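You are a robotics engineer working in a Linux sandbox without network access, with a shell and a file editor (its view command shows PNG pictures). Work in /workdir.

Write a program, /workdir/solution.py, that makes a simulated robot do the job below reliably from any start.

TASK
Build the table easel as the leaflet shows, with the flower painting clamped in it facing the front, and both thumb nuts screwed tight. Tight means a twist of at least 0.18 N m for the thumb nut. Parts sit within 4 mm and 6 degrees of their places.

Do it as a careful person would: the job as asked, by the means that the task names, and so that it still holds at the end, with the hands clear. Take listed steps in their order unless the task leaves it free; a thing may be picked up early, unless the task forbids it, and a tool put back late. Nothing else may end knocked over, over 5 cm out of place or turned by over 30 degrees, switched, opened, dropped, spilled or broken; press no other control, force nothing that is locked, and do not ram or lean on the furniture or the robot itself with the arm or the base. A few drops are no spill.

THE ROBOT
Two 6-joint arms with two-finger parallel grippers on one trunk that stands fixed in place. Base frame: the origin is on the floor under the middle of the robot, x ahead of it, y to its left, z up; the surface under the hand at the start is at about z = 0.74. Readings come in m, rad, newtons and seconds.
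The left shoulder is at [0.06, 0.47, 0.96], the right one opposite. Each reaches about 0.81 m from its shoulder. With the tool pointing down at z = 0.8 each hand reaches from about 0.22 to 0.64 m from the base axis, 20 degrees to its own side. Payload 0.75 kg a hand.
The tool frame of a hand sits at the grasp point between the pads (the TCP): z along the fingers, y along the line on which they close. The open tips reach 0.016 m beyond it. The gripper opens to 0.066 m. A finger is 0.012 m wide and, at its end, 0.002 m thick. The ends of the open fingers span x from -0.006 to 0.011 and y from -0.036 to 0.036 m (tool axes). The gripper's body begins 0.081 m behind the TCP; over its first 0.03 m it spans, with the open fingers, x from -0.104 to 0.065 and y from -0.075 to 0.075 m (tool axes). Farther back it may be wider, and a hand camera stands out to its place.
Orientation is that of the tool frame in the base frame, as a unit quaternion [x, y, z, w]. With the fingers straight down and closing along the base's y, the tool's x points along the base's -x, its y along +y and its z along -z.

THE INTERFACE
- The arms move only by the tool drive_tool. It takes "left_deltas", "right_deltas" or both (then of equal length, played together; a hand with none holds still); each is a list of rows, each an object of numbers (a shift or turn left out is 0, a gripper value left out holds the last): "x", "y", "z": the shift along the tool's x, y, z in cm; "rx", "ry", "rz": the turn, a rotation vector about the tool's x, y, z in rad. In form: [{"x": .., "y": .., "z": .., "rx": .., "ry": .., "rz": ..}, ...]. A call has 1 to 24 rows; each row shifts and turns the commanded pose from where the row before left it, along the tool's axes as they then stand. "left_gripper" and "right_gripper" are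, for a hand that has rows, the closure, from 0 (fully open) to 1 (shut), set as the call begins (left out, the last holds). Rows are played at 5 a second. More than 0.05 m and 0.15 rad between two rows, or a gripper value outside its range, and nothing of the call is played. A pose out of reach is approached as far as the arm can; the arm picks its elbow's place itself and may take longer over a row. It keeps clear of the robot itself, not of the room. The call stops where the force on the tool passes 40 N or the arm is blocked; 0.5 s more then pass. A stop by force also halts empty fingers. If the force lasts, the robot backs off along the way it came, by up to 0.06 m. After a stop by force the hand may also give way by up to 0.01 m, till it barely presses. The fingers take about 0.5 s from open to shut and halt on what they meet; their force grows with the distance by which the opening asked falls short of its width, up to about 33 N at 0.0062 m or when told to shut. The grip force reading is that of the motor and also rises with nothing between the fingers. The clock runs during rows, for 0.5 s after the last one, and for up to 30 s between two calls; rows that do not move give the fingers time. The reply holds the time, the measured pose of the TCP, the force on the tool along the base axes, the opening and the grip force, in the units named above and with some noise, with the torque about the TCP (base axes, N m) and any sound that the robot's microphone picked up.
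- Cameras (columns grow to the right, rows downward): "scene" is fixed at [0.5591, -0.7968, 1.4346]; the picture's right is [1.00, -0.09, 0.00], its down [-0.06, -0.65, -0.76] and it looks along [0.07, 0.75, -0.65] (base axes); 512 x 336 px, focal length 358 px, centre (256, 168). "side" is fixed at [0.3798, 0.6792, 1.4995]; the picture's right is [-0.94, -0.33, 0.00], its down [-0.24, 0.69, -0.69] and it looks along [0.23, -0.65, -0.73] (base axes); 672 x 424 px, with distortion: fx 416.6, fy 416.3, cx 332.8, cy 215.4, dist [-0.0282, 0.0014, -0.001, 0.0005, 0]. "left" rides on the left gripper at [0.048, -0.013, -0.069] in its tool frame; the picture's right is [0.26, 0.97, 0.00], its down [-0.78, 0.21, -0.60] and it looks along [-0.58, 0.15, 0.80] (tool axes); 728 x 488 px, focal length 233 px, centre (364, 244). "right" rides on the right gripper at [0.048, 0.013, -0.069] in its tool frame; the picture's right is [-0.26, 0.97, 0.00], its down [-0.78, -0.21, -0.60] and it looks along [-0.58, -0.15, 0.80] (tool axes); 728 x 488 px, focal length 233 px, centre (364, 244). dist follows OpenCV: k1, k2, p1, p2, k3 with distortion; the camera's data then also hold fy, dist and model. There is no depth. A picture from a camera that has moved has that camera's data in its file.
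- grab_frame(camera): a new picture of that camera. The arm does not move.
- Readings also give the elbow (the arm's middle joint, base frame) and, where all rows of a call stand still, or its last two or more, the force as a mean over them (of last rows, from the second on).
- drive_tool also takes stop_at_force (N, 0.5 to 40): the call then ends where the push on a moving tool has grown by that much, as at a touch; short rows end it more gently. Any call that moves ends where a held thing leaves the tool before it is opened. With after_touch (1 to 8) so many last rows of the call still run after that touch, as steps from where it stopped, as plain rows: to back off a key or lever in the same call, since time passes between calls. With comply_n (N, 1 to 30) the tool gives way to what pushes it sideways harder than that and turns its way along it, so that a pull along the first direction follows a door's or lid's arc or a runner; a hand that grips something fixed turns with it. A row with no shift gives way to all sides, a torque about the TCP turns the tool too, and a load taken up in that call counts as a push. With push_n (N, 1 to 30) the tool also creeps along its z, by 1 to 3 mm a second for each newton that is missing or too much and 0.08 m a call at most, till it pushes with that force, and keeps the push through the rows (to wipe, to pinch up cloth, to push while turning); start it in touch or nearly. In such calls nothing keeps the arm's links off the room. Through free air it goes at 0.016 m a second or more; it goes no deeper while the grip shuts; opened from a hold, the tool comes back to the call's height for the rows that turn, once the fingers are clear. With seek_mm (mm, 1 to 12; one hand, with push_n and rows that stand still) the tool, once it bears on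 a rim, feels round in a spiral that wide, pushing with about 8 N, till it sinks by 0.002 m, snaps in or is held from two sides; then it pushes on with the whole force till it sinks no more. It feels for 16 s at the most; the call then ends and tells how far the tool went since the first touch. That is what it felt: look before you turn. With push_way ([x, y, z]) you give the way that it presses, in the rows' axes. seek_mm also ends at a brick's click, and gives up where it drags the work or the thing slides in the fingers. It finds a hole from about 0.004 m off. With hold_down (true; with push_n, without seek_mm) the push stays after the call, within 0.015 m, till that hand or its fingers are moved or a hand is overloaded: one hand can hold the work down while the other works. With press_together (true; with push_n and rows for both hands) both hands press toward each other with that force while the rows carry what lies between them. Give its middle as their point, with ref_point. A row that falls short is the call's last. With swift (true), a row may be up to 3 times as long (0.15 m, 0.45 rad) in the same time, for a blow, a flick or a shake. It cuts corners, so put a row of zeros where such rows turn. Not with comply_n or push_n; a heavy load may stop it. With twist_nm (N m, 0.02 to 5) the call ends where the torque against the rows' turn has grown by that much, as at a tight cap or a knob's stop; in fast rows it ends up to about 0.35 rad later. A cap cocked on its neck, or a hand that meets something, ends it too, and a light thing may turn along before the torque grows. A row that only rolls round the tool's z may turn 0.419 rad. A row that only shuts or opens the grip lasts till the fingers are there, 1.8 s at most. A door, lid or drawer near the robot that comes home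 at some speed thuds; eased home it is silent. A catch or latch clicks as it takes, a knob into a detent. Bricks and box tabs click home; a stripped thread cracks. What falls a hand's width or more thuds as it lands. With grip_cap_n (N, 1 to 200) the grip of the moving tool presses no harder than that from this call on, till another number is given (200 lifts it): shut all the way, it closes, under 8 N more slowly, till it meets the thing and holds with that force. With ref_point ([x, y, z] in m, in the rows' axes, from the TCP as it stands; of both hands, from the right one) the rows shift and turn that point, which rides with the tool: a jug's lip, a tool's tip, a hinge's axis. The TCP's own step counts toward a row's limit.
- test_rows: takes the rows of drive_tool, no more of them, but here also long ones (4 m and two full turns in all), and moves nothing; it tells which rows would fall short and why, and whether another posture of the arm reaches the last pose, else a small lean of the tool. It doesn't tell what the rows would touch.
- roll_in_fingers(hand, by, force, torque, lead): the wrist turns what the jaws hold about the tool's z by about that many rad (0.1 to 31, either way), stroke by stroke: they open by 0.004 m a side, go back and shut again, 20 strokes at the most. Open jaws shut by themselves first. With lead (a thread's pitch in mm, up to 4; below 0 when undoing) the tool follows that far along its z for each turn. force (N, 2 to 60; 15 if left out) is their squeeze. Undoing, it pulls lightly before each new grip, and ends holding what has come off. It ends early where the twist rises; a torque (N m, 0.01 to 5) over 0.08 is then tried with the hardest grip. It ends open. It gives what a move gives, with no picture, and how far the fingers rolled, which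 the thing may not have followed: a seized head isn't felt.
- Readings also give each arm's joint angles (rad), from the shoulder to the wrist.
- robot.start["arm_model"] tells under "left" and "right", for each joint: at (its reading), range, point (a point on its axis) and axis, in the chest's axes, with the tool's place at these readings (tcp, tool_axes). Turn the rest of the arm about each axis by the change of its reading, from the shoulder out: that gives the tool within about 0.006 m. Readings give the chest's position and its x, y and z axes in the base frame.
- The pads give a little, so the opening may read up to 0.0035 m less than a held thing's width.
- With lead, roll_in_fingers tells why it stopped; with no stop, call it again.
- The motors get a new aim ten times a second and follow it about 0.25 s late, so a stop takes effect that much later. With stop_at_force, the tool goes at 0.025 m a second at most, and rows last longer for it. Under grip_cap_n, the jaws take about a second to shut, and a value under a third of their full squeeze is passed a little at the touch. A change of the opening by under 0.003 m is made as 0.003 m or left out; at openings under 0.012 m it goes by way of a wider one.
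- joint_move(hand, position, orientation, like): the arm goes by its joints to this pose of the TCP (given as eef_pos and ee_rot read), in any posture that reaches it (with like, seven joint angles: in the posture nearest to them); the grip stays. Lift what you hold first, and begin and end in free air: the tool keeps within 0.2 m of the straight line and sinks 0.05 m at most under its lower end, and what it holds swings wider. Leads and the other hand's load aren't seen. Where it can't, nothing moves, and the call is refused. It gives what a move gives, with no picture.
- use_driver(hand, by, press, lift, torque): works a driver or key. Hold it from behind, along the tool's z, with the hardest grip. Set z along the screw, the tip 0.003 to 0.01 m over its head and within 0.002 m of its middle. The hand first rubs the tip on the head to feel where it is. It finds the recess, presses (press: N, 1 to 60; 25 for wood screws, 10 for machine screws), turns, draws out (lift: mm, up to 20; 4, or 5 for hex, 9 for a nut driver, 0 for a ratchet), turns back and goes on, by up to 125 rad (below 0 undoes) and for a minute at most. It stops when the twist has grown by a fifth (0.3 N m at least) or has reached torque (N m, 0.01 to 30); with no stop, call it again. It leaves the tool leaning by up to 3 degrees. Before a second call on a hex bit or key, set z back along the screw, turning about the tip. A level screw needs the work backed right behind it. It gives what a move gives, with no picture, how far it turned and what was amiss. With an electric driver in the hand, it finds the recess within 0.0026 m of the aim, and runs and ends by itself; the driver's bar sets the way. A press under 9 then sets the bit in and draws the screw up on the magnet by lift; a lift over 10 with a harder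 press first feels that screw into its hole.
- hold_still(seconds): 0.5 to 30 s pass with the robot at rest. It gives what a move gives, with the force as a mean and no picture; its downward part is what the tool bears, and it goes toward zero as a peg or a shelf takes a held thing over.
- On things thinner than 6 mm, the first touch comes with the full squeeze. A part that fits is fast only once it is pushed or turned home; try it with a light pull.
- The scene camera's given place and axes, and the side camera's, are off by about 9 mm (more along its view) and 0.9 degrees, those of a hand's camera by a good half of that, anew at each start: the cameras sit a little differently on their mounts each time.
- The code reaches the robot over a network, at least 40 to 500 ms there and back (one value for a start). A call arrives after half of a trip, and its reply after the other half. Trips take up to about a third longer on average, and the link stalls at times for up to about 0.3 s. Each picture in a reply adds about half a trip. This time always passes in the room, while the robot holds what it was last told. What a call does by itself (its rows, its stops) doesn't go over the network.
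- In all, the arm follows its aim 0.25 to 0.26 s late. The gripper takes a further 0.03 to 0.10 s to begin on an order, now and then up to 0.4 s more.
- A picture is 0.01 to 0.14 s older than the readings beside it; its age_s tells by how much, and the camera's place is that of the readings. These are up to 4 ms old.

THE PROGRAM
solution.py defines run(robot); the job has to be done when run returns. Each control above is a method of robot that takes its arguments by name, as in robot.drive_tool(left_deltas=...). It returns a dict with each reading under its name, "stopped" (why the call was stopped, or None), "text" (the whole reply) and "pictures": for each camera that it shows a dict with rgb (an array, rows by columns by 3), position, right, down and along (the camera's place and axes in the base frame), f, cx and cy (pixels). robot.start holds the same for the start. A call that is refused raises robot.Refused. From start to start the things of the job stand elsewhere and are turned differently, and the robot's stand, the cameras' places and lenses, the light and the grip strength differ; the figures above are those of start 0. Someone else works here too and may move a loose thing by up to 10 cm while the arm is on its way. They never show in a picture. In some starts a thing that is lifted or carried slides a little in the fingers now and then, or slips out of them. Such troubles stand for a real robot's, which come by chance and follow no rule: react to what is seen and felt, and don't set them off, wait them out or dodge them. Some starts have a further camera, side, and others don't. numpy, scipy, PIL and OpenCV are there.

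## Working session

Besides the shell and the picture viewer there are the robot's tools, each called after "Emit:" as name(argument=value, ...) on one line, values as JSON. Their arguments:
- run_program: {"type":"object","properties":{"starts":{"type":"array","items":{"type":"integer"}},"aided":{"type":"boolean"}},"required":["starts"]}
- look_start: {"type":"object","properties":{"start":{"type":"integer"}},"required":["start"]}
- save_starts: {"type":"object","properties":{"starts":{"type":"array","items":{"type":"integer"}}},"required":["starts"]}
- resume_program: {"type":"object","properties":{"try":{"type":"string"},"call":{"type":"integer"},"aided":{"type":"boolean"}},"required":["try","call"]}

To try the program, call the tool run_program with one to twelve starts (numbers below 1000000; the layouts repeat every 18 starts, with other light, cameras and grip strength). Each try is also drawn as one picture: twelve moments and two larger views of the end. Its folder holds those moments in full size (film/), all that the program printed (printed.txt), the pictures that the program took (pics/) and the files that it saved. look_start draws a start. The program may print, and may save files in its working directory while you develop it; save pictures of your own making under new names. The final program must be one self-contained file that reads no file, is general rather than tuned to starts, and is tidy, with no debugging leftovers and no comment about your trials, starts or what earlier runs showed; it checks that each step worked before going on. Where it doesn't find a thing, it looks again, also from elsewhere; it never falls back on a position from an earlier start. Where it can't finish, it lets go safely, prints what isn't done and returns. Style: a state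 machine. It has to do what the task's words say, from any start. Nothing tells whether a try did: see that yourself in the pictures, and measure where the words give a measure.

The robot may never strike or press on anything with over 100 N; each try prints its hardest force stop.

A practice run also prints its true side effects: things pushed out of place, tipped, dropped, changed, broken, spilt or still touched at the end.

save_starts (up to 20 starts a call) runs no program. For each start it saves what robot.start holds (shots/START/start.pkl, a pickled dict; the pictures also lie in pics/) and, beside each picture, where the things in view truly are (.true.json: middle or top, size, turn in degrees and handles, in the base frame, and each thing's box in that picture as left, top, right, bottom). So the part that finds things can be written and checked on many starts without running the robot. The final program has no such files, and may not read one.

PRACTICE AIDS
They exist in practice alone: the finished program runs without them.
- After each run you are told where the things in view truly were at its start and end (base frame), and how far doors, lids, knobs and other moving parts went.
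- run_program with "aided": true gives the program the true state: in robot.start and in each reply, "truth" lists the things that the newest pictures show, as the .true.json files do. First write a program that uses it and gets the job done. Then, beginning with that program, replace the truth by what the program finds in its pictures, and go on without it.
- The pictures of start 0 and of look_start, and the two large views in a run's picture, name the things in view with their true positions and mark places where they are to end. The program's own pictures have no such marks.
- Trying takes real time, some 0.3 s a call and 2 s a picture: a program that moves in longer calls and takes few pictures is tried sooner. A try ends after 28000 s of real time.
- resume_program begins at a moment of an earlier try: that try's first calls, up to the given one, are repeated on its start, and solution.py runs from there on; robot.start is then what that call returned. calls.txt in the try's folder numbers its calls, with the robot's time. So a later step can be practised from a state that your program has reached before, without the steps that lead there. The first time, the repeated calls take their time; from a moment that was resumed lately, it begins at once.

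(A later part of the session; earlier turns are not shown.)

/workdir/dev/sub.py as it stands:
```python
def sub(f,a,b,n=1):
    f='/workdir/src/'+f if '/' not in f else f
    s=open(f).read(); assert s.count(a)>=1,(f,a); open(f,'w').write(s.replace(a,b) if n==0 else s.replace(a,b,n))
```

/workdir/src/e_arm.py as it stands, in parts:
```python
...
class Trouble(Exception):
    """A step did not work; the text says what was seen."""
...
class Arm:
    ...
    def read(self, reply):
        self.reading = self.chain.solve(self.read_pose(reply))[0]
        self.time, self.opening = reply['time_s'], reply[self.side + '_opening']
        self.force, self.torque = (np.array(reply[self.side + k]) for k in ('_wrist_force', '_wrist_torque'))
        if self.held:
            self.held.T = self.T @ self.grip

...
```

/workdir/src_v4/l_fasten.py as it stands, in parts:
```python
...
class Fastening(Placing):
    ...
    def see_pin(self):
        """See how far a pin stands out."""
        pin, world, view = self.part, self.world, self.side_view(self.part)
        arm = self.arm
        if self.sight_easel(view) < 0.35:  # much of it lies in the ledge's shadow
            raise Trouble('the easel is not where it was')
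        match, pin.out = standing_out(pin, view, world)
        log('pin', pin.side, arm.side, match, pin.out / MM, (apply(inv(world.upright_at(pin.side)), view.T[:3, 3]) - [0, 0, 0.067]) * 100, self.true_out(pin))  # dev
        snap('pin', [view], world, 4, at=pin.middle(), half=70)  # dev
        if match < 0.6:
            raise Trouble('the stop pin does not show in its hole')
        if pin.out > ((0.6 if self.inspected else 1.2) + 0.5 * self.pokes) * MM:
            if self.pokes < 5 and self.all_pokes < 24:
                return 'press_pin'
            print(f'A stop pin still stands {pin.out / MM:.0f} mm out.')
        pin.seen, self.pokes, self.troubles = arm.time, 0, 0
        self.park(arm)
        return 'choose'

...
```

```bash
cd /workdir && awk '/== grip_nut10/{f=1} f' runs/050_start106/log.txt | cut -c1-130 | sed 's/  */ /g' | tail -48; python - <<'EOF'
import cv2,numpy as np,glob
d='runs/050_start106/'
def L(f,h=400):
    im=cv2.imread(d+f); return cv2.resize(im,(int(im.shape[1]*h/im.shape[0]),h),interpolation=cv2.INTER_AREA)
a=np.hstack([L('0742_pin.jpg'),L('0753_pin.jpg')]); b=L('1243_nut.jpg')
cv2.imwrite('v/a.png',np.vstack([a,b]))
EOF
```

```text
[1248] turn 5 85.81 0.0 0.03 2.09 False 3146
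[1248] TROUBLE a stroke on the thumb nut failed: the fingers missed it
[1248] == recover10 t=3145
[1253] sight [0.63, 0.63, 0.63]
[1253] easel [566.4 -38.6 740.2 0.1 0.1 21.9] [ 1.1 -1.3 0.3 0. 0.1 0.2]
[1254] == choose10 t=3160
[1254] == grip_nut10 t=3160
[1254] stroke right 13 52.58
[1262] locate thumb nut -1 0.84 91 [-0.1 -0.4 0.5 0.1 -0.3 -0. ]
[1265] locate thumb nut -1 0.85 96 [-0.2 -0.4 0.5 0. 0. -0.1]
[1272] turn 1 90.59 24.8 0.13 0.22 False 3214
[1274] locate thumb nut -1 0.87 96 [-0.7 -0.8 0.7 -0.3 0.3 0.5]
[1280] turn 2 90.32 28.0 0.28 0.41 False 3235
[1282] STOP drive_tool stopped in row 11 (right hand): the torque grew by the amount asked; the commanded pose is now the measured
[1283] turn 3 25.02 27.6 -0.06 0.34 True 3244
[1285] locate thumb nut -1 0.83 112 [-0.2 -0.5 0.5 -0.3 -0.7 -0.6]
[1289] STOP drive_tool stopped in row 11 (right hand): the torque grew by the amount asked; the commanded pose is now the measured
[1290] turn 4 25.69 27.6 -0.05 0.47 True 3257
[1292] locate thumb nut -1 0.78 112 [-0.1 -0.2 0.8 1.1 -1.4 -0.2]
[1298] == choose10 t=3280
[1298] == see_pin10 t=3280
[1301] sight [0.66, 0.66, 0.66]
[1301] pin -1 right 0.76 0.0 [-11. -10.9 0.5] ([0.3], ([0.558, -0.039], -70.0))
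[1303] == choose10 t=3300
[1303] == see_pin10 t=3300
[1306] sight [0.53, 0.62, 0.62]
[1306] pin 1 left 0.68 0.0 [-9.8 9.4 0.6] ([0.5], ([0.558, -0.039], -70.0))
[1308] == choose10 t=3323
[1308] == inspect10 t=3323
[1315] locate painting 0 0.71 78 [-0.8 -0.1 -0.1 -0.1 -1. -0.5]
[1315] locate ledge 0 0.76 325 [ 0.3 0.1 -0.1 0.2 -1.9 0.3]
[1315] locate clamp 0 0.7 242 [-1.9 -0.6 -2.3 0. 3.3 -0.9]
[1315] locate upright 1 0.03 23 [-0.2 0. 0.1 0.1 0.3 0.1]
[1315] locate upright -1 0.04 14 [-0. 0. -0.1 0.1 0.3 0.1]
[1315] locate head rail 0 0.87 172 [ 0.9 -0.1 0.5 0. 0.1 0.1]
[1315] locate thumb nut -1 0.91 44 [-0.5 0.3 -0.1 -0.2 0.5 0.1]
[1315] locate thumb nut 1 0.93 57 [-0.2 -0.3 -0.2 -0.2 0.6 -0.1]
[1316] == choose10 t=3344
[1316] == see_pin10 t=3344
[1319] sight [0.61, 0.62, 0.62]
[1319] pin -1 right 0.77 0.0 [-10.6 -11.4 1.2] ([0.3], ([0.558, -0.039], -70.0))
[1321] == choose10 t=3370
[1321] == see_pin10 t=3370
[1324] sight [0.68, 0.69, 0.68]
[1324] pin 1 left 0.79 0.0 [-10.7 9.5 1.1] ([0.5], ([0.558, -0.039], -70.0))
[1326] == choose10 t=3394
[1326] == finish10 t=3394
[1326] END None setbacks 3 t=3394 cpu 231Traceback (most recent call last):
  File "<stdin>", line 6, in <module>
    return _nx.concatenate(arrs, 0, dtype=dtype, casting=casting)
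           ~~~~~~~~~~~~~~~^^^^^^^^^^^^^^^^^^^^^^^^^^^^^^^^^^^^^^^
ValueError: all the input array dimensions except for the concatenation axis must match exactly, but along dimension 1, the array at index 0 has size 800 and the array at index 1 has size 400
```

View /workdir/v/a.png

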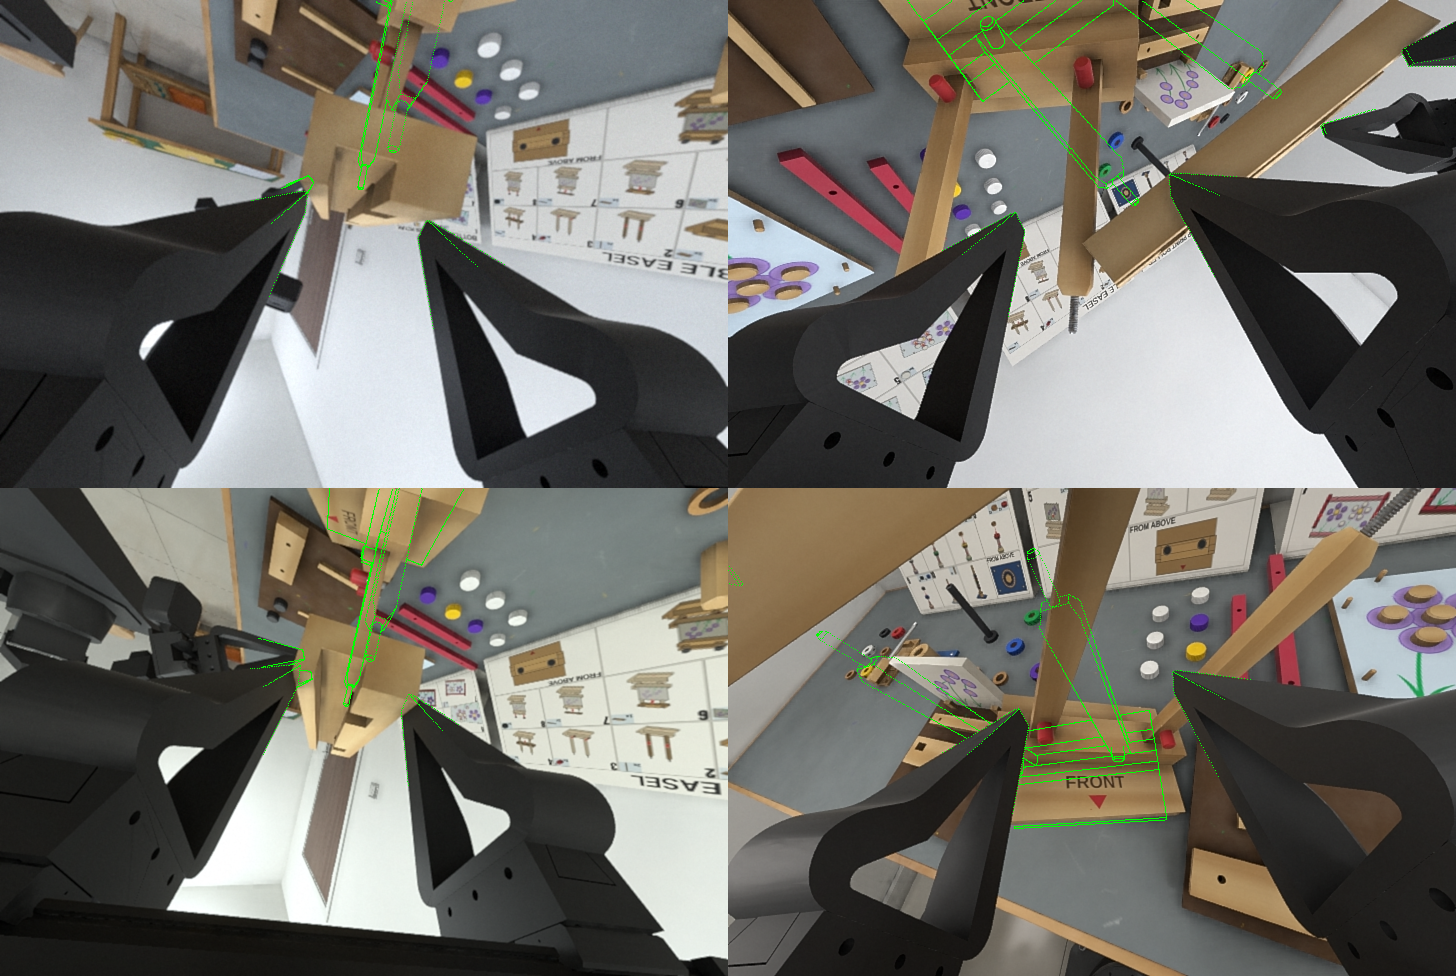

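```bash
cd /workdir && cat > dev/row.py <<'EOF'
import cv2,numpy as np,sys
h=int(sys.argv[1]); d='/workdir/runs/'+sys.argv[2]+'/'
ims=[cv2.imread(d+f+'.jpg') for f in sys.argv[3:]]
cv2.imwrite('/workdir/v/a.png',np.hstack([cv2.resize(im,(int(im.shape[1]*h/im.shape[0]),h),interpolation=cv2.INTER_AREA) for im in ims]))
EOF
python dev/row.py 400 050_start106 0742_pin 0753_pin 1243_nut; grep -E "\] pin " runs/050_start106/log.txt | awk '{print $5}' | tr '\n' ' '; echo; grep -E "\] pin " runs/050_start10[0-58-9]/log.txt runs/048*/log.txt| awk '{print $5}' | sort -n | head -12 | tr '\n' ' '
```

```text
0.9 0.84 0.9 0.76 0.73 0.53 0.49 0.66 0.83 0.81 0.77 0.66 0.83 0.75 0.68 0.81 0.77 0.76 0.68 0.77 0.79 
0.62 0.63 0.64 0.64 0.65 0.65 0.66 0.67 0.67 0.67 0.68 0.69 
```

View /workdir/v/a.png

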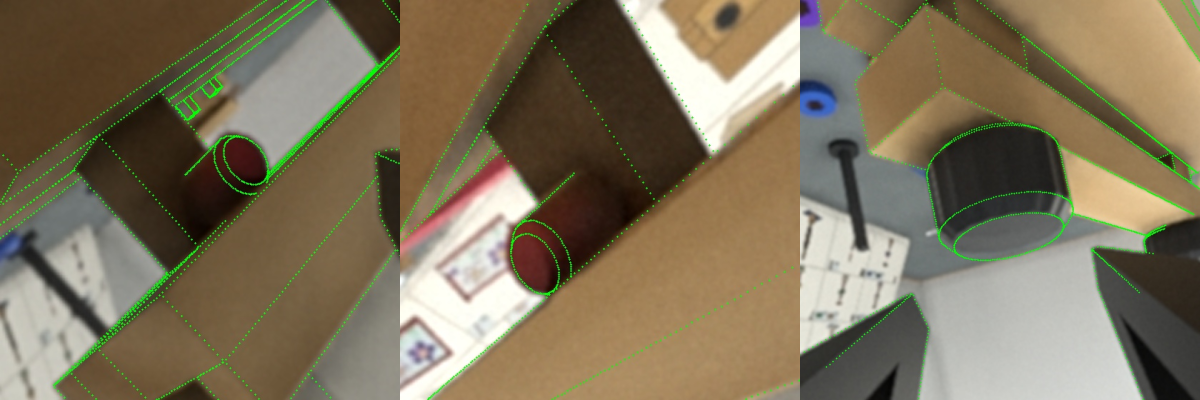

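```bash
cd /workdir && cat > /tmp/e.py <<'EOF'
exec(open('/workdir/dev/sub.py').read())
sub('l_fasten.py','''        if match < 0.6:
            raise Trouble('the stop pin does not show''','''        if match < 0.35:
            raise Trouble('the stop pin does not show''')
EOF
python /tmp/e.py; echo "4 take5" > dev/stop.txt; dev/build.sh dev/main.py
```

```text
2673 solution.py
```

Emit:
resume_program(try="050_start104", call=459, aided=true)

```text
start 104: the program ran to its end; ended at 1113 s after 20 calls; force stops 0; side effects: easel ledge is still touched; picture: runs/051_start104/film.png
truly, at the start (base frame, m): easel upright middle [0.553, -0.296, 0.763], turned -177.0 degrees; stop pin middle [0.521, -0.293, 0.754], turned 43.0 degrees; easel upright middle [0.617, -0.293, 0.763], turned -177.0 degrees; stop pin middle [0.448, -0.244, 0.765], turned 172.0 degrees; easel ledge middle [0.487, 0.232, 0.761], turned 82.0 degrees; flower painting middle [0.687, 0.278, 0.808], turned -87.0 degrees; canvas clamp middle [0.572, 0.273, 0.757], turned -87.0 degrees; head rail middle [0.638, 0.276, 0.755], turned -87.0 degrees; thumb nut middle [0.489, -0.343, 0.756], turned -130.0 degrees; thumb nut middle [0.488, -0.392, 0.756], turned 93.0 degrees; upright board middle [0.545, -0.296, 0.754], turned -87.0 degrees; easel base middle [0.594, -0.005, 0.765], turned -90.0 degrees
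truly, at the end (base frame, m): easel upright middle [0.538, 0.064, 0.875], turned -63.0 degrees; stop pin middle [0.587, -0.046, 0.815], turned -64.0 degrees; easel upright middle [0.592, -0.043, 0.875], turned -64.0 degrees; stop pin middle [0.532, 0.061, 0.815], turned -54.0 degrees; easel ledge middle [0.554, 0.011, 1.007], turned -65.0 degrees; flower painting middle [0.687, 0.278, 0.808], turned -87.0 degrees; canvas clamp middle [0.572, 0.273, 0.757], turned -87.0 degrees; head rail middle [0.638, 0.276, 0.755], turned -87.0 degrees; thumb nut middle [0.489, -0.343, 0.756], turned -130.0 degrees; thumb nut middle [0.488, -0.392, 0.756], turned 93.0 degrees; easel base middle [0.561, 0.008, 0.765], turned -64.0 degrees; upright board middle [0.545, -0.296, 0.754], turned -87.0 degrees; violet bottle cap middle [0.731, -0.134, 0.746], turned -21.0 degrees; white bottle cap middle [0.759, -0.069, 0.746], turned 77.0 degrees; rail board middle [0.582, 0.273, 0.754], turned -87.0 degrees; yellow bottle cap middle [0.794, -0.135, 0.746], turned -99.0 degrees
align: the ledge has slid to the very tips of the fingers
set_down: there is no place to put the ledge down
set_down: there is no place to put the ledge down
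set_down: there is no place to put the ledge down
set_down: there is no place to put the ledge down
```

Emit:
resume_program(try="050_start107", call=365, aided=true)

```text
start 107: the program ran to its end; ended at 1027 s after 118 calls; force stops 0; side effects: none; picture: runs/052_start107/film.png
truly, at the start (base frame, m): easel upright middle [0.515, -0.232, 0.763], turned 178.0 degrees; stop pin middle [0.446, -0.212, 0.765], turned 174.0 degrees; easel upright middle [0.579, -0.234, 0.763], turned 178.0 degrees; stop pin middle [0.399, -0.279, 0.757], turned -80.0 degrees; easel ledge middle [0.433, 0.303, 0.761], turned -93.0 degrees; flower painting middle [0.629, 0.291, 0.808], turned -93.0 degrees; canvas clamp middle [0.514, 0.298, 0.757], turned -93.0 degrees; head rail middle [0.58, 0.294, 0.755], turned -93.0 degrees; thumb nut middle [0.452, -0.301, 0.756], turned -138.0 degrees; thumb nut middle [0.441, -0.367, 0.756], turned 104.0 degrees; upright board middle [0.507, -0.231, 0.754], turned -92.0 degrees; easel base middle [0.544, 0.045, 0.765], turned -90.0 degrees
truly, at the end (base frame, m): easel upright middle [0.512, 0.101, 0.875], turned -70.0 degrees; stop pin middle [0.548, -0.014, 0.815], turned -66.0 degrees; easel upright middle [0.554, -0.012, 0.875], turned -70.0 degrees; stop pin middle [0.506, 0.098, 0.815], turned -65.0 degrees; easel ledge middle [0.526, 0.042, 0.834], turned -70.0 degrees; flower painting middle [0.629, 0.291, 0.808], turned -93.0 degrees; canvas clamp middle [0.514, 0.298, 0.757], turned -93.0 degrees; head rail middle [0.581, 0.294, 0.755], turned -93.0 degrees; thumb nut middle [0.452, -0.301, 0.756], turned -138.0 degrees; thumb nut middle [0.441, -0.367, 0.756], turned 104.0 degrees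; rail board middle [0.525, 0.298, 0.754], turned -93.0 degrees; cork ring middle [0.694, 0.275, 0.744], turned 90.0 degrees; violet print cap middle [0.709, 0.185, 0.746], turned -90.0 degrees; cork ring middle [0.709, 0.355, 0.744], turned 90.0 degrees; easel base middle [0.528, 0.043, 0.765], turned -70.0 degrees; blue print cap middle [0.779, 0.275, 0.746], turned -5.0 degrees
take: the ledge has slid to the very tips of the fingers
```

```bash
cd /workdir && cat dev/stop.txt && wc -l src/*.py && tail -60 runs/051_start104/log.txt && ls runs/051_start104
```

```text
4 take5
    87 src/a_geom.py
   100 src/b_shapes.py
    68 src/c_kin.py
   198 src/d_vision.py
   334 src/e_arm.py
   195 src/f_parts.py
   325 src/g_search.py
   189 src/h_look.py
   179 src/i_plan.py
   107 src/j_hands.py
   341 src/k_place.py
   178 src/l_fasten.py
   239 src/m_job.py
  2540 total
[459] resumed /workdir/runs/050_start104/cp_0459_choose4@10590_4602_2747_8778_3848_-3886_10434.pkl 4
[459] == choose4 t=1056
[459] plan ledge left 1.5 inf 0 [-7.5 84.  14. ] [ 0.   0.5 -0.9  1.   0.   0.   0.  -0.9 -0.5]
[459] == take4 t=1056
[463]   confirm [0.0, 0.93]
[463] reach ledge 0.93 [-0.1 -1.3 -0.4] [ 0.6 -2.2  0.2  0.   0.4  0.2]
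[465]   confirm [0.0, 0.69, 0.62]
[465] reach ledge 0.69 [ 0.3  0.1 -0. ] [ 0.4 -0.1 -0.7  0.3  0.1 -0.1]
[466] at grasp [-0.1  0.1  0.7  0.1  0.1 -0.2]
[467] shut 50.5 33.1
[469] hold [0.13, 0.14, -0.12] 94 [ 6.3  0.3  2.8  0.6  9.7 -0.1]
[470] == carry4 t=1081
[471] glance 0.97 [-0.8  1.7 -1.6]
[471] carry 0.02 0 [-29.9  18.3  93.2 -85.7  31.4  98.3]
[471] raised 5
[476] == align4 t=1107
[478] hold [0.12, 0.68] 290 [10.5 -0.1  1.7 -0.5 16.5 -0.3]
[478] see [  3.5   8.5 204.9  16.8   0.5   0.9] ba97/144 up87/100 up76/204 st79/31 le68/233 50.5
[479] TROUBLE the ledge has slid to the very tips of the fingers
[479] == recover4 t=1112
[479] == set_down4 t=1112
[479] TROUBLE there is no place to put the ledge down
[479] == recover4 t=1112
[479] == set_down4 t=1112
[479] TROUBLE there is no place to put the ledge down
[479] == recover4 t=1112
[479] == set_down4 t=1112
[479] TROUBLE there is no place to put the ledge down
[479] == recover4 t=1112
[479] == set_down4 t=1112
[479] TROUBLE there is no place to put the ledge down
[479] END recover setbacks 5 t=1112 cpu 11
0463_reach.jpg
0465_reach.jpg
0478_see.jpg
calls.txt
cp_0470_carry4@10842_5038_3874_7933_3849_-3885_10433.pkl
cp_0479_recover4@11125_5138_947_10412_5433_-1045_10195.pkl
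cp_0479_set_down4@11125_5138_947_10412_5433_-1045_10195.pkl
film
film.png
log.txt
pics
printed.txt
replies.pkl
solution.py
```

```bash
cd /workdir && cat src/k_place.py
```

```text
# ---------------------------------------------------------------- states: from the table to the easel

SEARCH = (0, 0, 1.2, -1.2, 1.2j, -1.2j, 1.2 + 1.2j, -1.2 - 1.2j, 1.2 - 1.2j, -1.2 + 1.2j, 2.4, -2.4)  # in gates


class Placing(Hands):
    """States that work on self.part with self.arm; each names the state that follows."""

    def way_in(self, part, side):
        """The part's poses from home to where it hovers, clear of everything."""
        length = part.out if part.lodged else part.fit.way + HOVER + 10 * MM
        return [self.world.place(part, side, out) for out in np.linspace(part.fit.seat, length, int(length / 0.02) + 2)]

    def mouths(self, part):
        """Where the part first meets the easel."""
        points = [(0, 0, 0)] if self.side else [(0, y * MM, 0) for y in (-SPAN, SPAN)]
        return apply(self.world.place(part, self.side, part.fit.mouth), points)

    def blindness(self, part):
        """A cost for ways on which the hand's own camera misses the mouths, or sees only the head of a pin.

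        After trouble, chance varies the choice.
        """
        hover = self.way_in(part, self.side)[-1]

        def cost(arm, tools):
            cameras = tools[:, :, -1] @ arm.mount
            end_on = ramp(unit(cameras[..., :3, 3] - hover[:3, 3]) @ hover[:3, 2], np.cos(23 * DEG), np.cos(12 * DEG))
            local = (self.mouths(part) - cameras[..., None, :3, 3]) @ cameras[..., :3, :3]
            pixels, depth = arm.lens.project(local)
            unseen = 1 - np.mean(arm.lens.inside(pixels, 20) & (depth > 0), axis=-1)
            chance = 0.7 * self.troubles * self.dice.random((len(tools), 1))
            return 1.5 * unseen + 2 * end_on * (part in self.world.pins) + chance
        return cost

    def direct_plan(self, part):
        for leans in ((0,), part.leans):
            cost, best = plan(self.arms, part, self.way_in(part, self.side), leans, self.blindness(part))
            if cost < 5 or len(part.leans) == 1:
                break
        return cost, best

    def stopovers(self, part):
        """Places to put the part down, and about what it costs to bring it home from each."""
        places = resting_places(self.world, part, np.random.default_rng(self.troubles))
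        places = np.vstack([places, [part.origin]]) if part is self.arm.held else places
        return places, linking_costs(places, self.arms, part, self.way_in(part, self.side), False)

    def stopover_plan(self, part):
        """A plan to move the part to a place from which one grasp brings it home."""
        places, onward = self.stopovers(part)
        hither = linking_costs(places, self.arms, part, line(part.T, Z * LIFT, LIFT), True, part.leans)
        best = np.inf, None
        for k in np.argsort(onward + hither)[:6]:
            if onward[k] + hither[k] < best[0] - 1:
                cost, option = plan(self.arms, part, line(places[k], Z * LIFT, LIFT), part.leans)
                best = min(best, (cost + onward[k], option), key=lambda b: b[0])
        return best

    def spot(self):
        """Look at the part from nearby before going for it."""
        part, radius = self.part, self.part.radius()
        self.park(self.arm.other)
        views = self.look_down(self.arm, part.middle(), 0.5 * radius, 0.12 + radius, 2, but=[part])
        part.last, before = part.middle(), part.T
        part.sure = search(part, views, self.world, around(part.last, 0.03), part.T, 0.5)
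        log('spot', part.name, part.worth, part.sure and (part.middle() - part.last) / MM, part.sure and np.arccos(np.clip(part.T[:3, 2] @ before[:3, 2], -1, 1)) / DEG)  # dev
        snap('spot', views, self.world, 2, at=part.last, half=100 if radius < 0.05 else 200)  # dev
        self.views = views
        return 'choose'

    def take(self):
        arm, part = self.arm, self.part
        part.sure = False
        self.park(arm.other)
        self.reach(arm, part, self.grasp, 2)
        self.shut(arm, part, self.grasp, grip_cap_n=10 if self.grasp.lean else NO_CAP)
        if part.lodged:
            home = self.world.place(part, self.side, part.out)
            self.twist = max(part.alike, key=lambda twist: np.trace(inv(home @ twist) @ part.T))
            part.lodged, self.engaged, self.second, self.aside = False, True, False, np.eye(4)
            return 'insert'
        part.origin = part.T
        arm.slide(shifted(arm.T, Z * LIFT), 4 * MM)
        if self.grasp.lean:
            arm.set_jaws(0, grip_cap_n=NO_CAP)
            part.T = part.T @ self.grasp.T @ inv(self.grasp.seated)
            arm.hold(None)
            arm.hold(part)
        if len(part.alike) <= 2:
            self.find_in_fingers(arm, [arm.view()])
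            self.check_hold()
        return 'set_down' if self.stopover else 'carry'

    def check_hold(self):
        if not self.firm(self.arm):
            raise Trouble(f'the {self.part.name} has slid to the very tips of the fingers')

    def set_down(self):
        """Put the held part where a new grasp can bring it home."""
        arm, part = self.arm, self.part
        held = Grasp(inv(arm.grip), arm.opening)
        places, onward = self.stopovers(part)
        for k in np.argsort(costs_at(places, arm, part, held) + np.minimum(onward, 20))[:40]:
            tools, costs = ways_to(arm, part, line(places[k], Z * LIFT, 10 * MM), [held.T])
            twist = roomiest(arm, part, held, tools[0], costs[0], False)[1]
            if twist is not None:
                break
        else:
            raise Trouble(f'there is no place to put the {part.name} down')
        log('set down', part.name, mm(places[k]), onward[k])  # dev
        self.park(arm.other)
        arm.travel(arm.chain.solve(tools[0, twist, -1])[0])
        goal = tools[0, twist, 0]
        arm.slide(shifted(goal, Z * 4 * MM), 5 * MM)
        arm.settle(shifted(goal, Z * 4 * MM), (2, 1.5))
        arm.slide(shifted(goal, -Z * 1.5 * MM), 2 * MM, False)
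        self.let_go(arm, part)
        return 'choose'

    def carry(self):
        arm, part, world = self.arm, self.part, self.world
        self.park(arm.other)
        view, before = arm.other.view(), world.base.T
        match = refit(world.base, [view], world, (4, 4, 2, 0.5, 0.5, 2), True) if shown(view, world.base, world) > 0.5 else 1
        log('glance', match, (world.base.T - before)[:3, 3] / MM)  # dev
        moved, world.base.T = norm((world.base.T - before)[:2, 3]) > 10 * MM, before
        if match < 0.4 or moved:
            self.note_easel(arm.other)
            self.park(arm.other)
        held = Grasp(inv(arm.grip), arm.opening)
        tools, costs = ways_to(arm, part, self.way_in(part, self.side), [held.T])
        cost, k = roomiest(arm, part, held, tools[0], (costs + self.blindness(part)(arm, tools))[0], False)
        if k is None:
            raise Trouble(f'the {part.name} cannot be brought home as it lies in the fingers')
        self.twist, self.aside = part.alike[k], np.eye(4)
        log('carry', cost, k, arm.chain.solve(tools[0, k, -1])[0] / DEG)  # dev
        outs = part.fit.way + HOVER + np.arange(10, 61, 10) * MM
        Q, margin = arm.chain.solve(np.array([self.tool_for(out) for out in outs]))
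        Q = Q[:max(np.cumprod(margin > 0.03).sum(), 1)]
        Q = Q[:1 + np.argmax(np.minimum(arm.clearance(Q, other=False, swing=SWING), 12 * MM))]
        log('raised', len(Q))  # dev
        arm.travel(Q[-1])
        arm.claim = list(arm.chain.solve(tools[0, k])[0]) + list(Q[1::2])
        mouth = min(self.mouths(part), key=lambda p: norm(p - arm.other.chain.shoulder))
        self.second = self.second_eye(arm, mouth, world.place(part, self.side)[:3, 2])
        arm.claim = []
        return 'align'

    def note_easel(self, arm):
        """Find the easel anew. If it has jumped, someone else has moved it, and its home has gone along."""
        step = self.find_easel(arm)
        if norm(self.world.base.T[:3, 3] - apply(inv(step), self.world.base.T[:3, 3])) > 20 * MM:
            self.world.home = step @ self.world.home

    def tool_for(self, out):
        return self.world.place(self.part, self.side, out) @ self.aside @ self.twist @ inv(self.arm.grip)

    def offset(self):
        """How far the held part is from its line, and how far out along it, in the axes of its place."""
        home = self.world.place(self.part, self.side) @ self.twist
        out = (self.part.T[:3, 3] - home[:3, 3]) @ home[:3, 2]
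        there = self.world.place(self.part, self.side, out) @ self.aside
        d = gap(inv(there) @ self.part.T @ inv(self.twist), np.eye(4))
        d[2] = out
        return d

    def both_views(self):
        return [self.arm.view()] + ([self.arm.other.view()] if self.second else [])

    def see(self, doubt=1.0):
        views = self.both_views()
        shares = self.watch(self.arm, views, doubt)
        log('see', self.offset() / UNITS, ' '.join('%s%d/%d' % (b.name[:2], 100 * s, n) for b, (s, n) in shares.items() if n), round(self.arm.opening / MM, 1))  # dev
        snap('see', views, self.world, 3, at=self.part.T[:3, 3] if self.side else self.mouths(self.part).mean(0), half=110 if self.side else 240)  # dev
        if shares.pop(self.part)[0] < 0.15:
            raise Trouble(f'the {self.part.name} does not show in the fingers')
        if overall(shares) < 0.3:
            raise Trouble('the easel is not where it was')
        return self.offset()

    def advance(self, step, free=False):
        """One short step along the way in. The joints stay loaded, which keeps the next step true.

        A soft arm that meets resistance veers off its line, so the step after such a one is aimed against that.
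        """
        arm, before = self.arm, self.offset()[2]
        self.counter = capped(self.counter, 0 if free else abs(step) / 2)
        arm.follow([arm.chain.solve(shifted(self.tool_for(before - step), self.counter))[0]], False, ease=False)
        d = self.offset()
        if not arm.halt and (free or (before - d[2]) / step > 0.7):
            arm.lead.learn(*arm.lesson)
            self.counter = self.counter / 2
        else:
            veer = self.world.place(self.part, self.side)[:3, :2] @ d[:2]
            self.counter = self.counter - (veer - capped(veer, 0.6 * MM))
        log('  in', round((before - step) / MM, 1), d / UNITS, self.arm.force, self.counter / MM)  # dev
        return d

    def align(self):
        hover = self.part.fit.way + HOVER
        if self.see(2.0)[2] > hover + 15 * MM:
            self.arm.slide(self.tool_for(hover + 5 * MM))
        self.check_hold()
        for _ in range(3):
            self.arm.settle(self.tool_for(hover), (1.5, 1.5, 2, 1, 1, 1.5), self.world.place(self.part, self.side, hover))
            if norm((self.offset() - self.see(1.5))[:3]) < 0.7 * MM:
                break
        return 'enter'

    def run_up(self):
        """Come up to the mouth in short steps. Says whether the run ends on the line."""
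        fit, d = self.part.fit, self.offset()
        for _ in range(30):
            if d[2] > fit.mouth + 1.7 * MM:
                d = self.advance(np.clip((d[2] - fit.mouth) / 3, 2 * MM, 6 * MM), True)
        return norm(d[:2]) < fit.gate

    def push_in(self):
        """Push on from the mouth. Says whether the part is seen to be in, and square."""
        fit, push, stalls, out = self.part.fit, 2 * MM, 0, self.offset()[2]
        for _ in range(12):
            before, out = out, self.advance(push)[2]
            stalls = stalls + 1 if before - out < 0.4 * MM and push >= min(fit.push, 6 * MM) else 0
            push = min(push + 2 * MM * (before - out < push / 2), fit.push)
            if out < fit.mouth - fit.depth - 0.5 * MM or stalls > 1:
                break
        d = self.see()
        return d[2] < fit.mouth - fit.depth + 0.5 * MM and (self.side or abs(d[3]) < 2.5 * DEG)

    def enter(self):
        """Bring the part into the mouth. After a miss aim beside it, first along the second eye's line of sight."""
        part, eye, misses = self.part, self.arm.other.T @ self.arm.other.mount, 0
        sight = complex(*unit(apply(inv(self.world.place(part, self.side, part.fit.mouth)), eye[:3, 3])[:2]))
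        self.engaged = True
        for run in range(30):
            if self.run_up():
                if self.push_in():
                    return 'insert'
                misses += 1
                if misses == len(SEARCH):
                    break
                aside = SEARCH[misses] * sight * part.fit.gate
                self.aside = pose([aside.real, aside.imag, 0])
            self.arm.slide(self.tool_for(part.fit.mouth + HOVER + 2 * MM), free=False)
            if run % 3 == 2:
                self.see()
        raise Trouble(f'the {part.name} does not enter')

    def insert(self):
        """Push the guided part home. Where it binds, ease it back and rock it a little."""
        fit, left = self.part.fit, self.offset()[2] - self.part.fit.seat
        push, stalls, seen, binds = 3 * MM, 0, left, 0
        if self.part in self.world.pins:
            self.arm.set_jaws(0, grip_cap_n=6)  # a pin that is held hard binds in its hole
        for _ in range(150):
            before, left = left, self.advance(min(push, left + 3 * MM))[2] - fit.seat
            stalls = stalls + 1 if before - left < 0.4 * MM and (push >= fit.push or left < 2 * MM) else 0
            push = min(push + 2 * MM, fit.push if before - left < push / 2 else min(fit.push, 6 * MM))
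            if seen - left > 13 * fit.depth or seen > 6 * MM > left or stalls == 2 and left > 2 * MM:
                seen = left = self.see()[2] - fit.seat
            if stalls > 2 and left > fit.near and binds < 4:
                self.advance(-3 * MM)
                rock = 1j ** binds * np.array([0.7 * MM, 1j * DEG])
                self.aside = pose([rock[0].real, rock[0].imag, 0], rot([rock[1].real, rock[1].imag, 0]))
                push, stalls, binds, left = 3 * MM, 0, binds + 1, self.offset()[2] - fit.seat
            elif left < -1 * MM or stalls > 2:
                break
        self.arm.follow([self.arm.q], False)
        self.counter = np.zeros(3)
        if left > fit.near + 0.5 * MM:
            raise Trouble(f'the {self.part.name} sticks {left / MM:.0f} mm short of its place')
        return 'release'

    def withdraw(self):
        """Draw the held part back out along its way in."""
        fit, pull, self.aside = self.part.fit, 6 * MM, np.eye(4)
        out = self.see(2.0)[2]
        for _ in range(60):
            if out > fit.way + HOVER:
                self.engaged = False
                return
            before, out = out, self.advance(-pull)[2]
            pull = 6 * MM if out - before > 2 * MM else min(pull + 2 * MM, fit.push + 4 * MM)
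        raise Trouble(f'the {self.part.name} does not come back out')

    def release(self):
        self.let_go(self.arm, self.part)
        return 'check'

    def check(self):
        """See whether the part has come home, has lodged on its way, or is gone."""
        part, world, self.engaged = self.part, self.world, False
        part.built, part.side, part.twist, part.out = True, self.side, self.twist, part.fit.seat
        world.rebuild()

        def home():
            limits = [3, 3, part.fit.near / MM, 4, 4, 4]
            return match > 0.45 and np.all(np.abs(error - [0, 0, part.fit.seat / MM, 0, 0, 0]) < limits)

        views = self.both_views()
        match, error = self.locate(part, views)
        snap('check', views, world, 3, at=part.middle(), half=110 if self.side else 240)  # dev
        if not home() or part is world.painting:  # nothing guides the painting sideways, so it gets the better look
            world.rebuild()
            views, results = self.face(part), []
            for part.out in np.arange(part.fit.seat, part.fit.mouth + 1 * MM, 5 * MM):
                world.rebuild()
                results.append((*self.locate(part, views), part.T))
                if results[-1][0] > 0.7:
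                    break
            match, error, part.T = max(results, key=lambda r: r[0])
            part.out = part.fit.seat
            snap('recheck', views, world, 2)  # dev
        if home():
            self.steps.pop(0)
            self.troubles, self.lost = 0, 0
        elif match > 0.45:
            part.built, part.lodged, part.sure, part.out = False, True, True, max(error[2] * MM, part.fit.seat + 1 * MM)
        else:
            part.lose()
        self.park(self.arm.other)
        self.park(self.arm)
        if not home():
            raise Trouble(f'the {part.name} is not in its place')
        return 'choose'

    def face(self, part):
        """Views of a built part from the front left and the front right."""
        views, front = [], -self.world.base.T[:3, 0]
        for arm in sorted(self.arms, key=lambda arm: arm is not self.arm):
            self.park(arm.other)
            aside = self.world.base.T[:3, 1] * np.sign(arm.chain.shoulder[1])
            toward = front + 0.6 * aside + Z * (0.1 if part in self.world.pins else 0.6)
            spot = part.middle() + 0.008 * front
            views.append(self.look(arm, spot, 0.14 + part.radius(), toward, 0.4, but=[part], floor=TABLE_Z + 0.06))
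        if not any(views):
            raise Trouble(f'no camera gets a view of the {part.name}')
        return [view for view in views if view]
```

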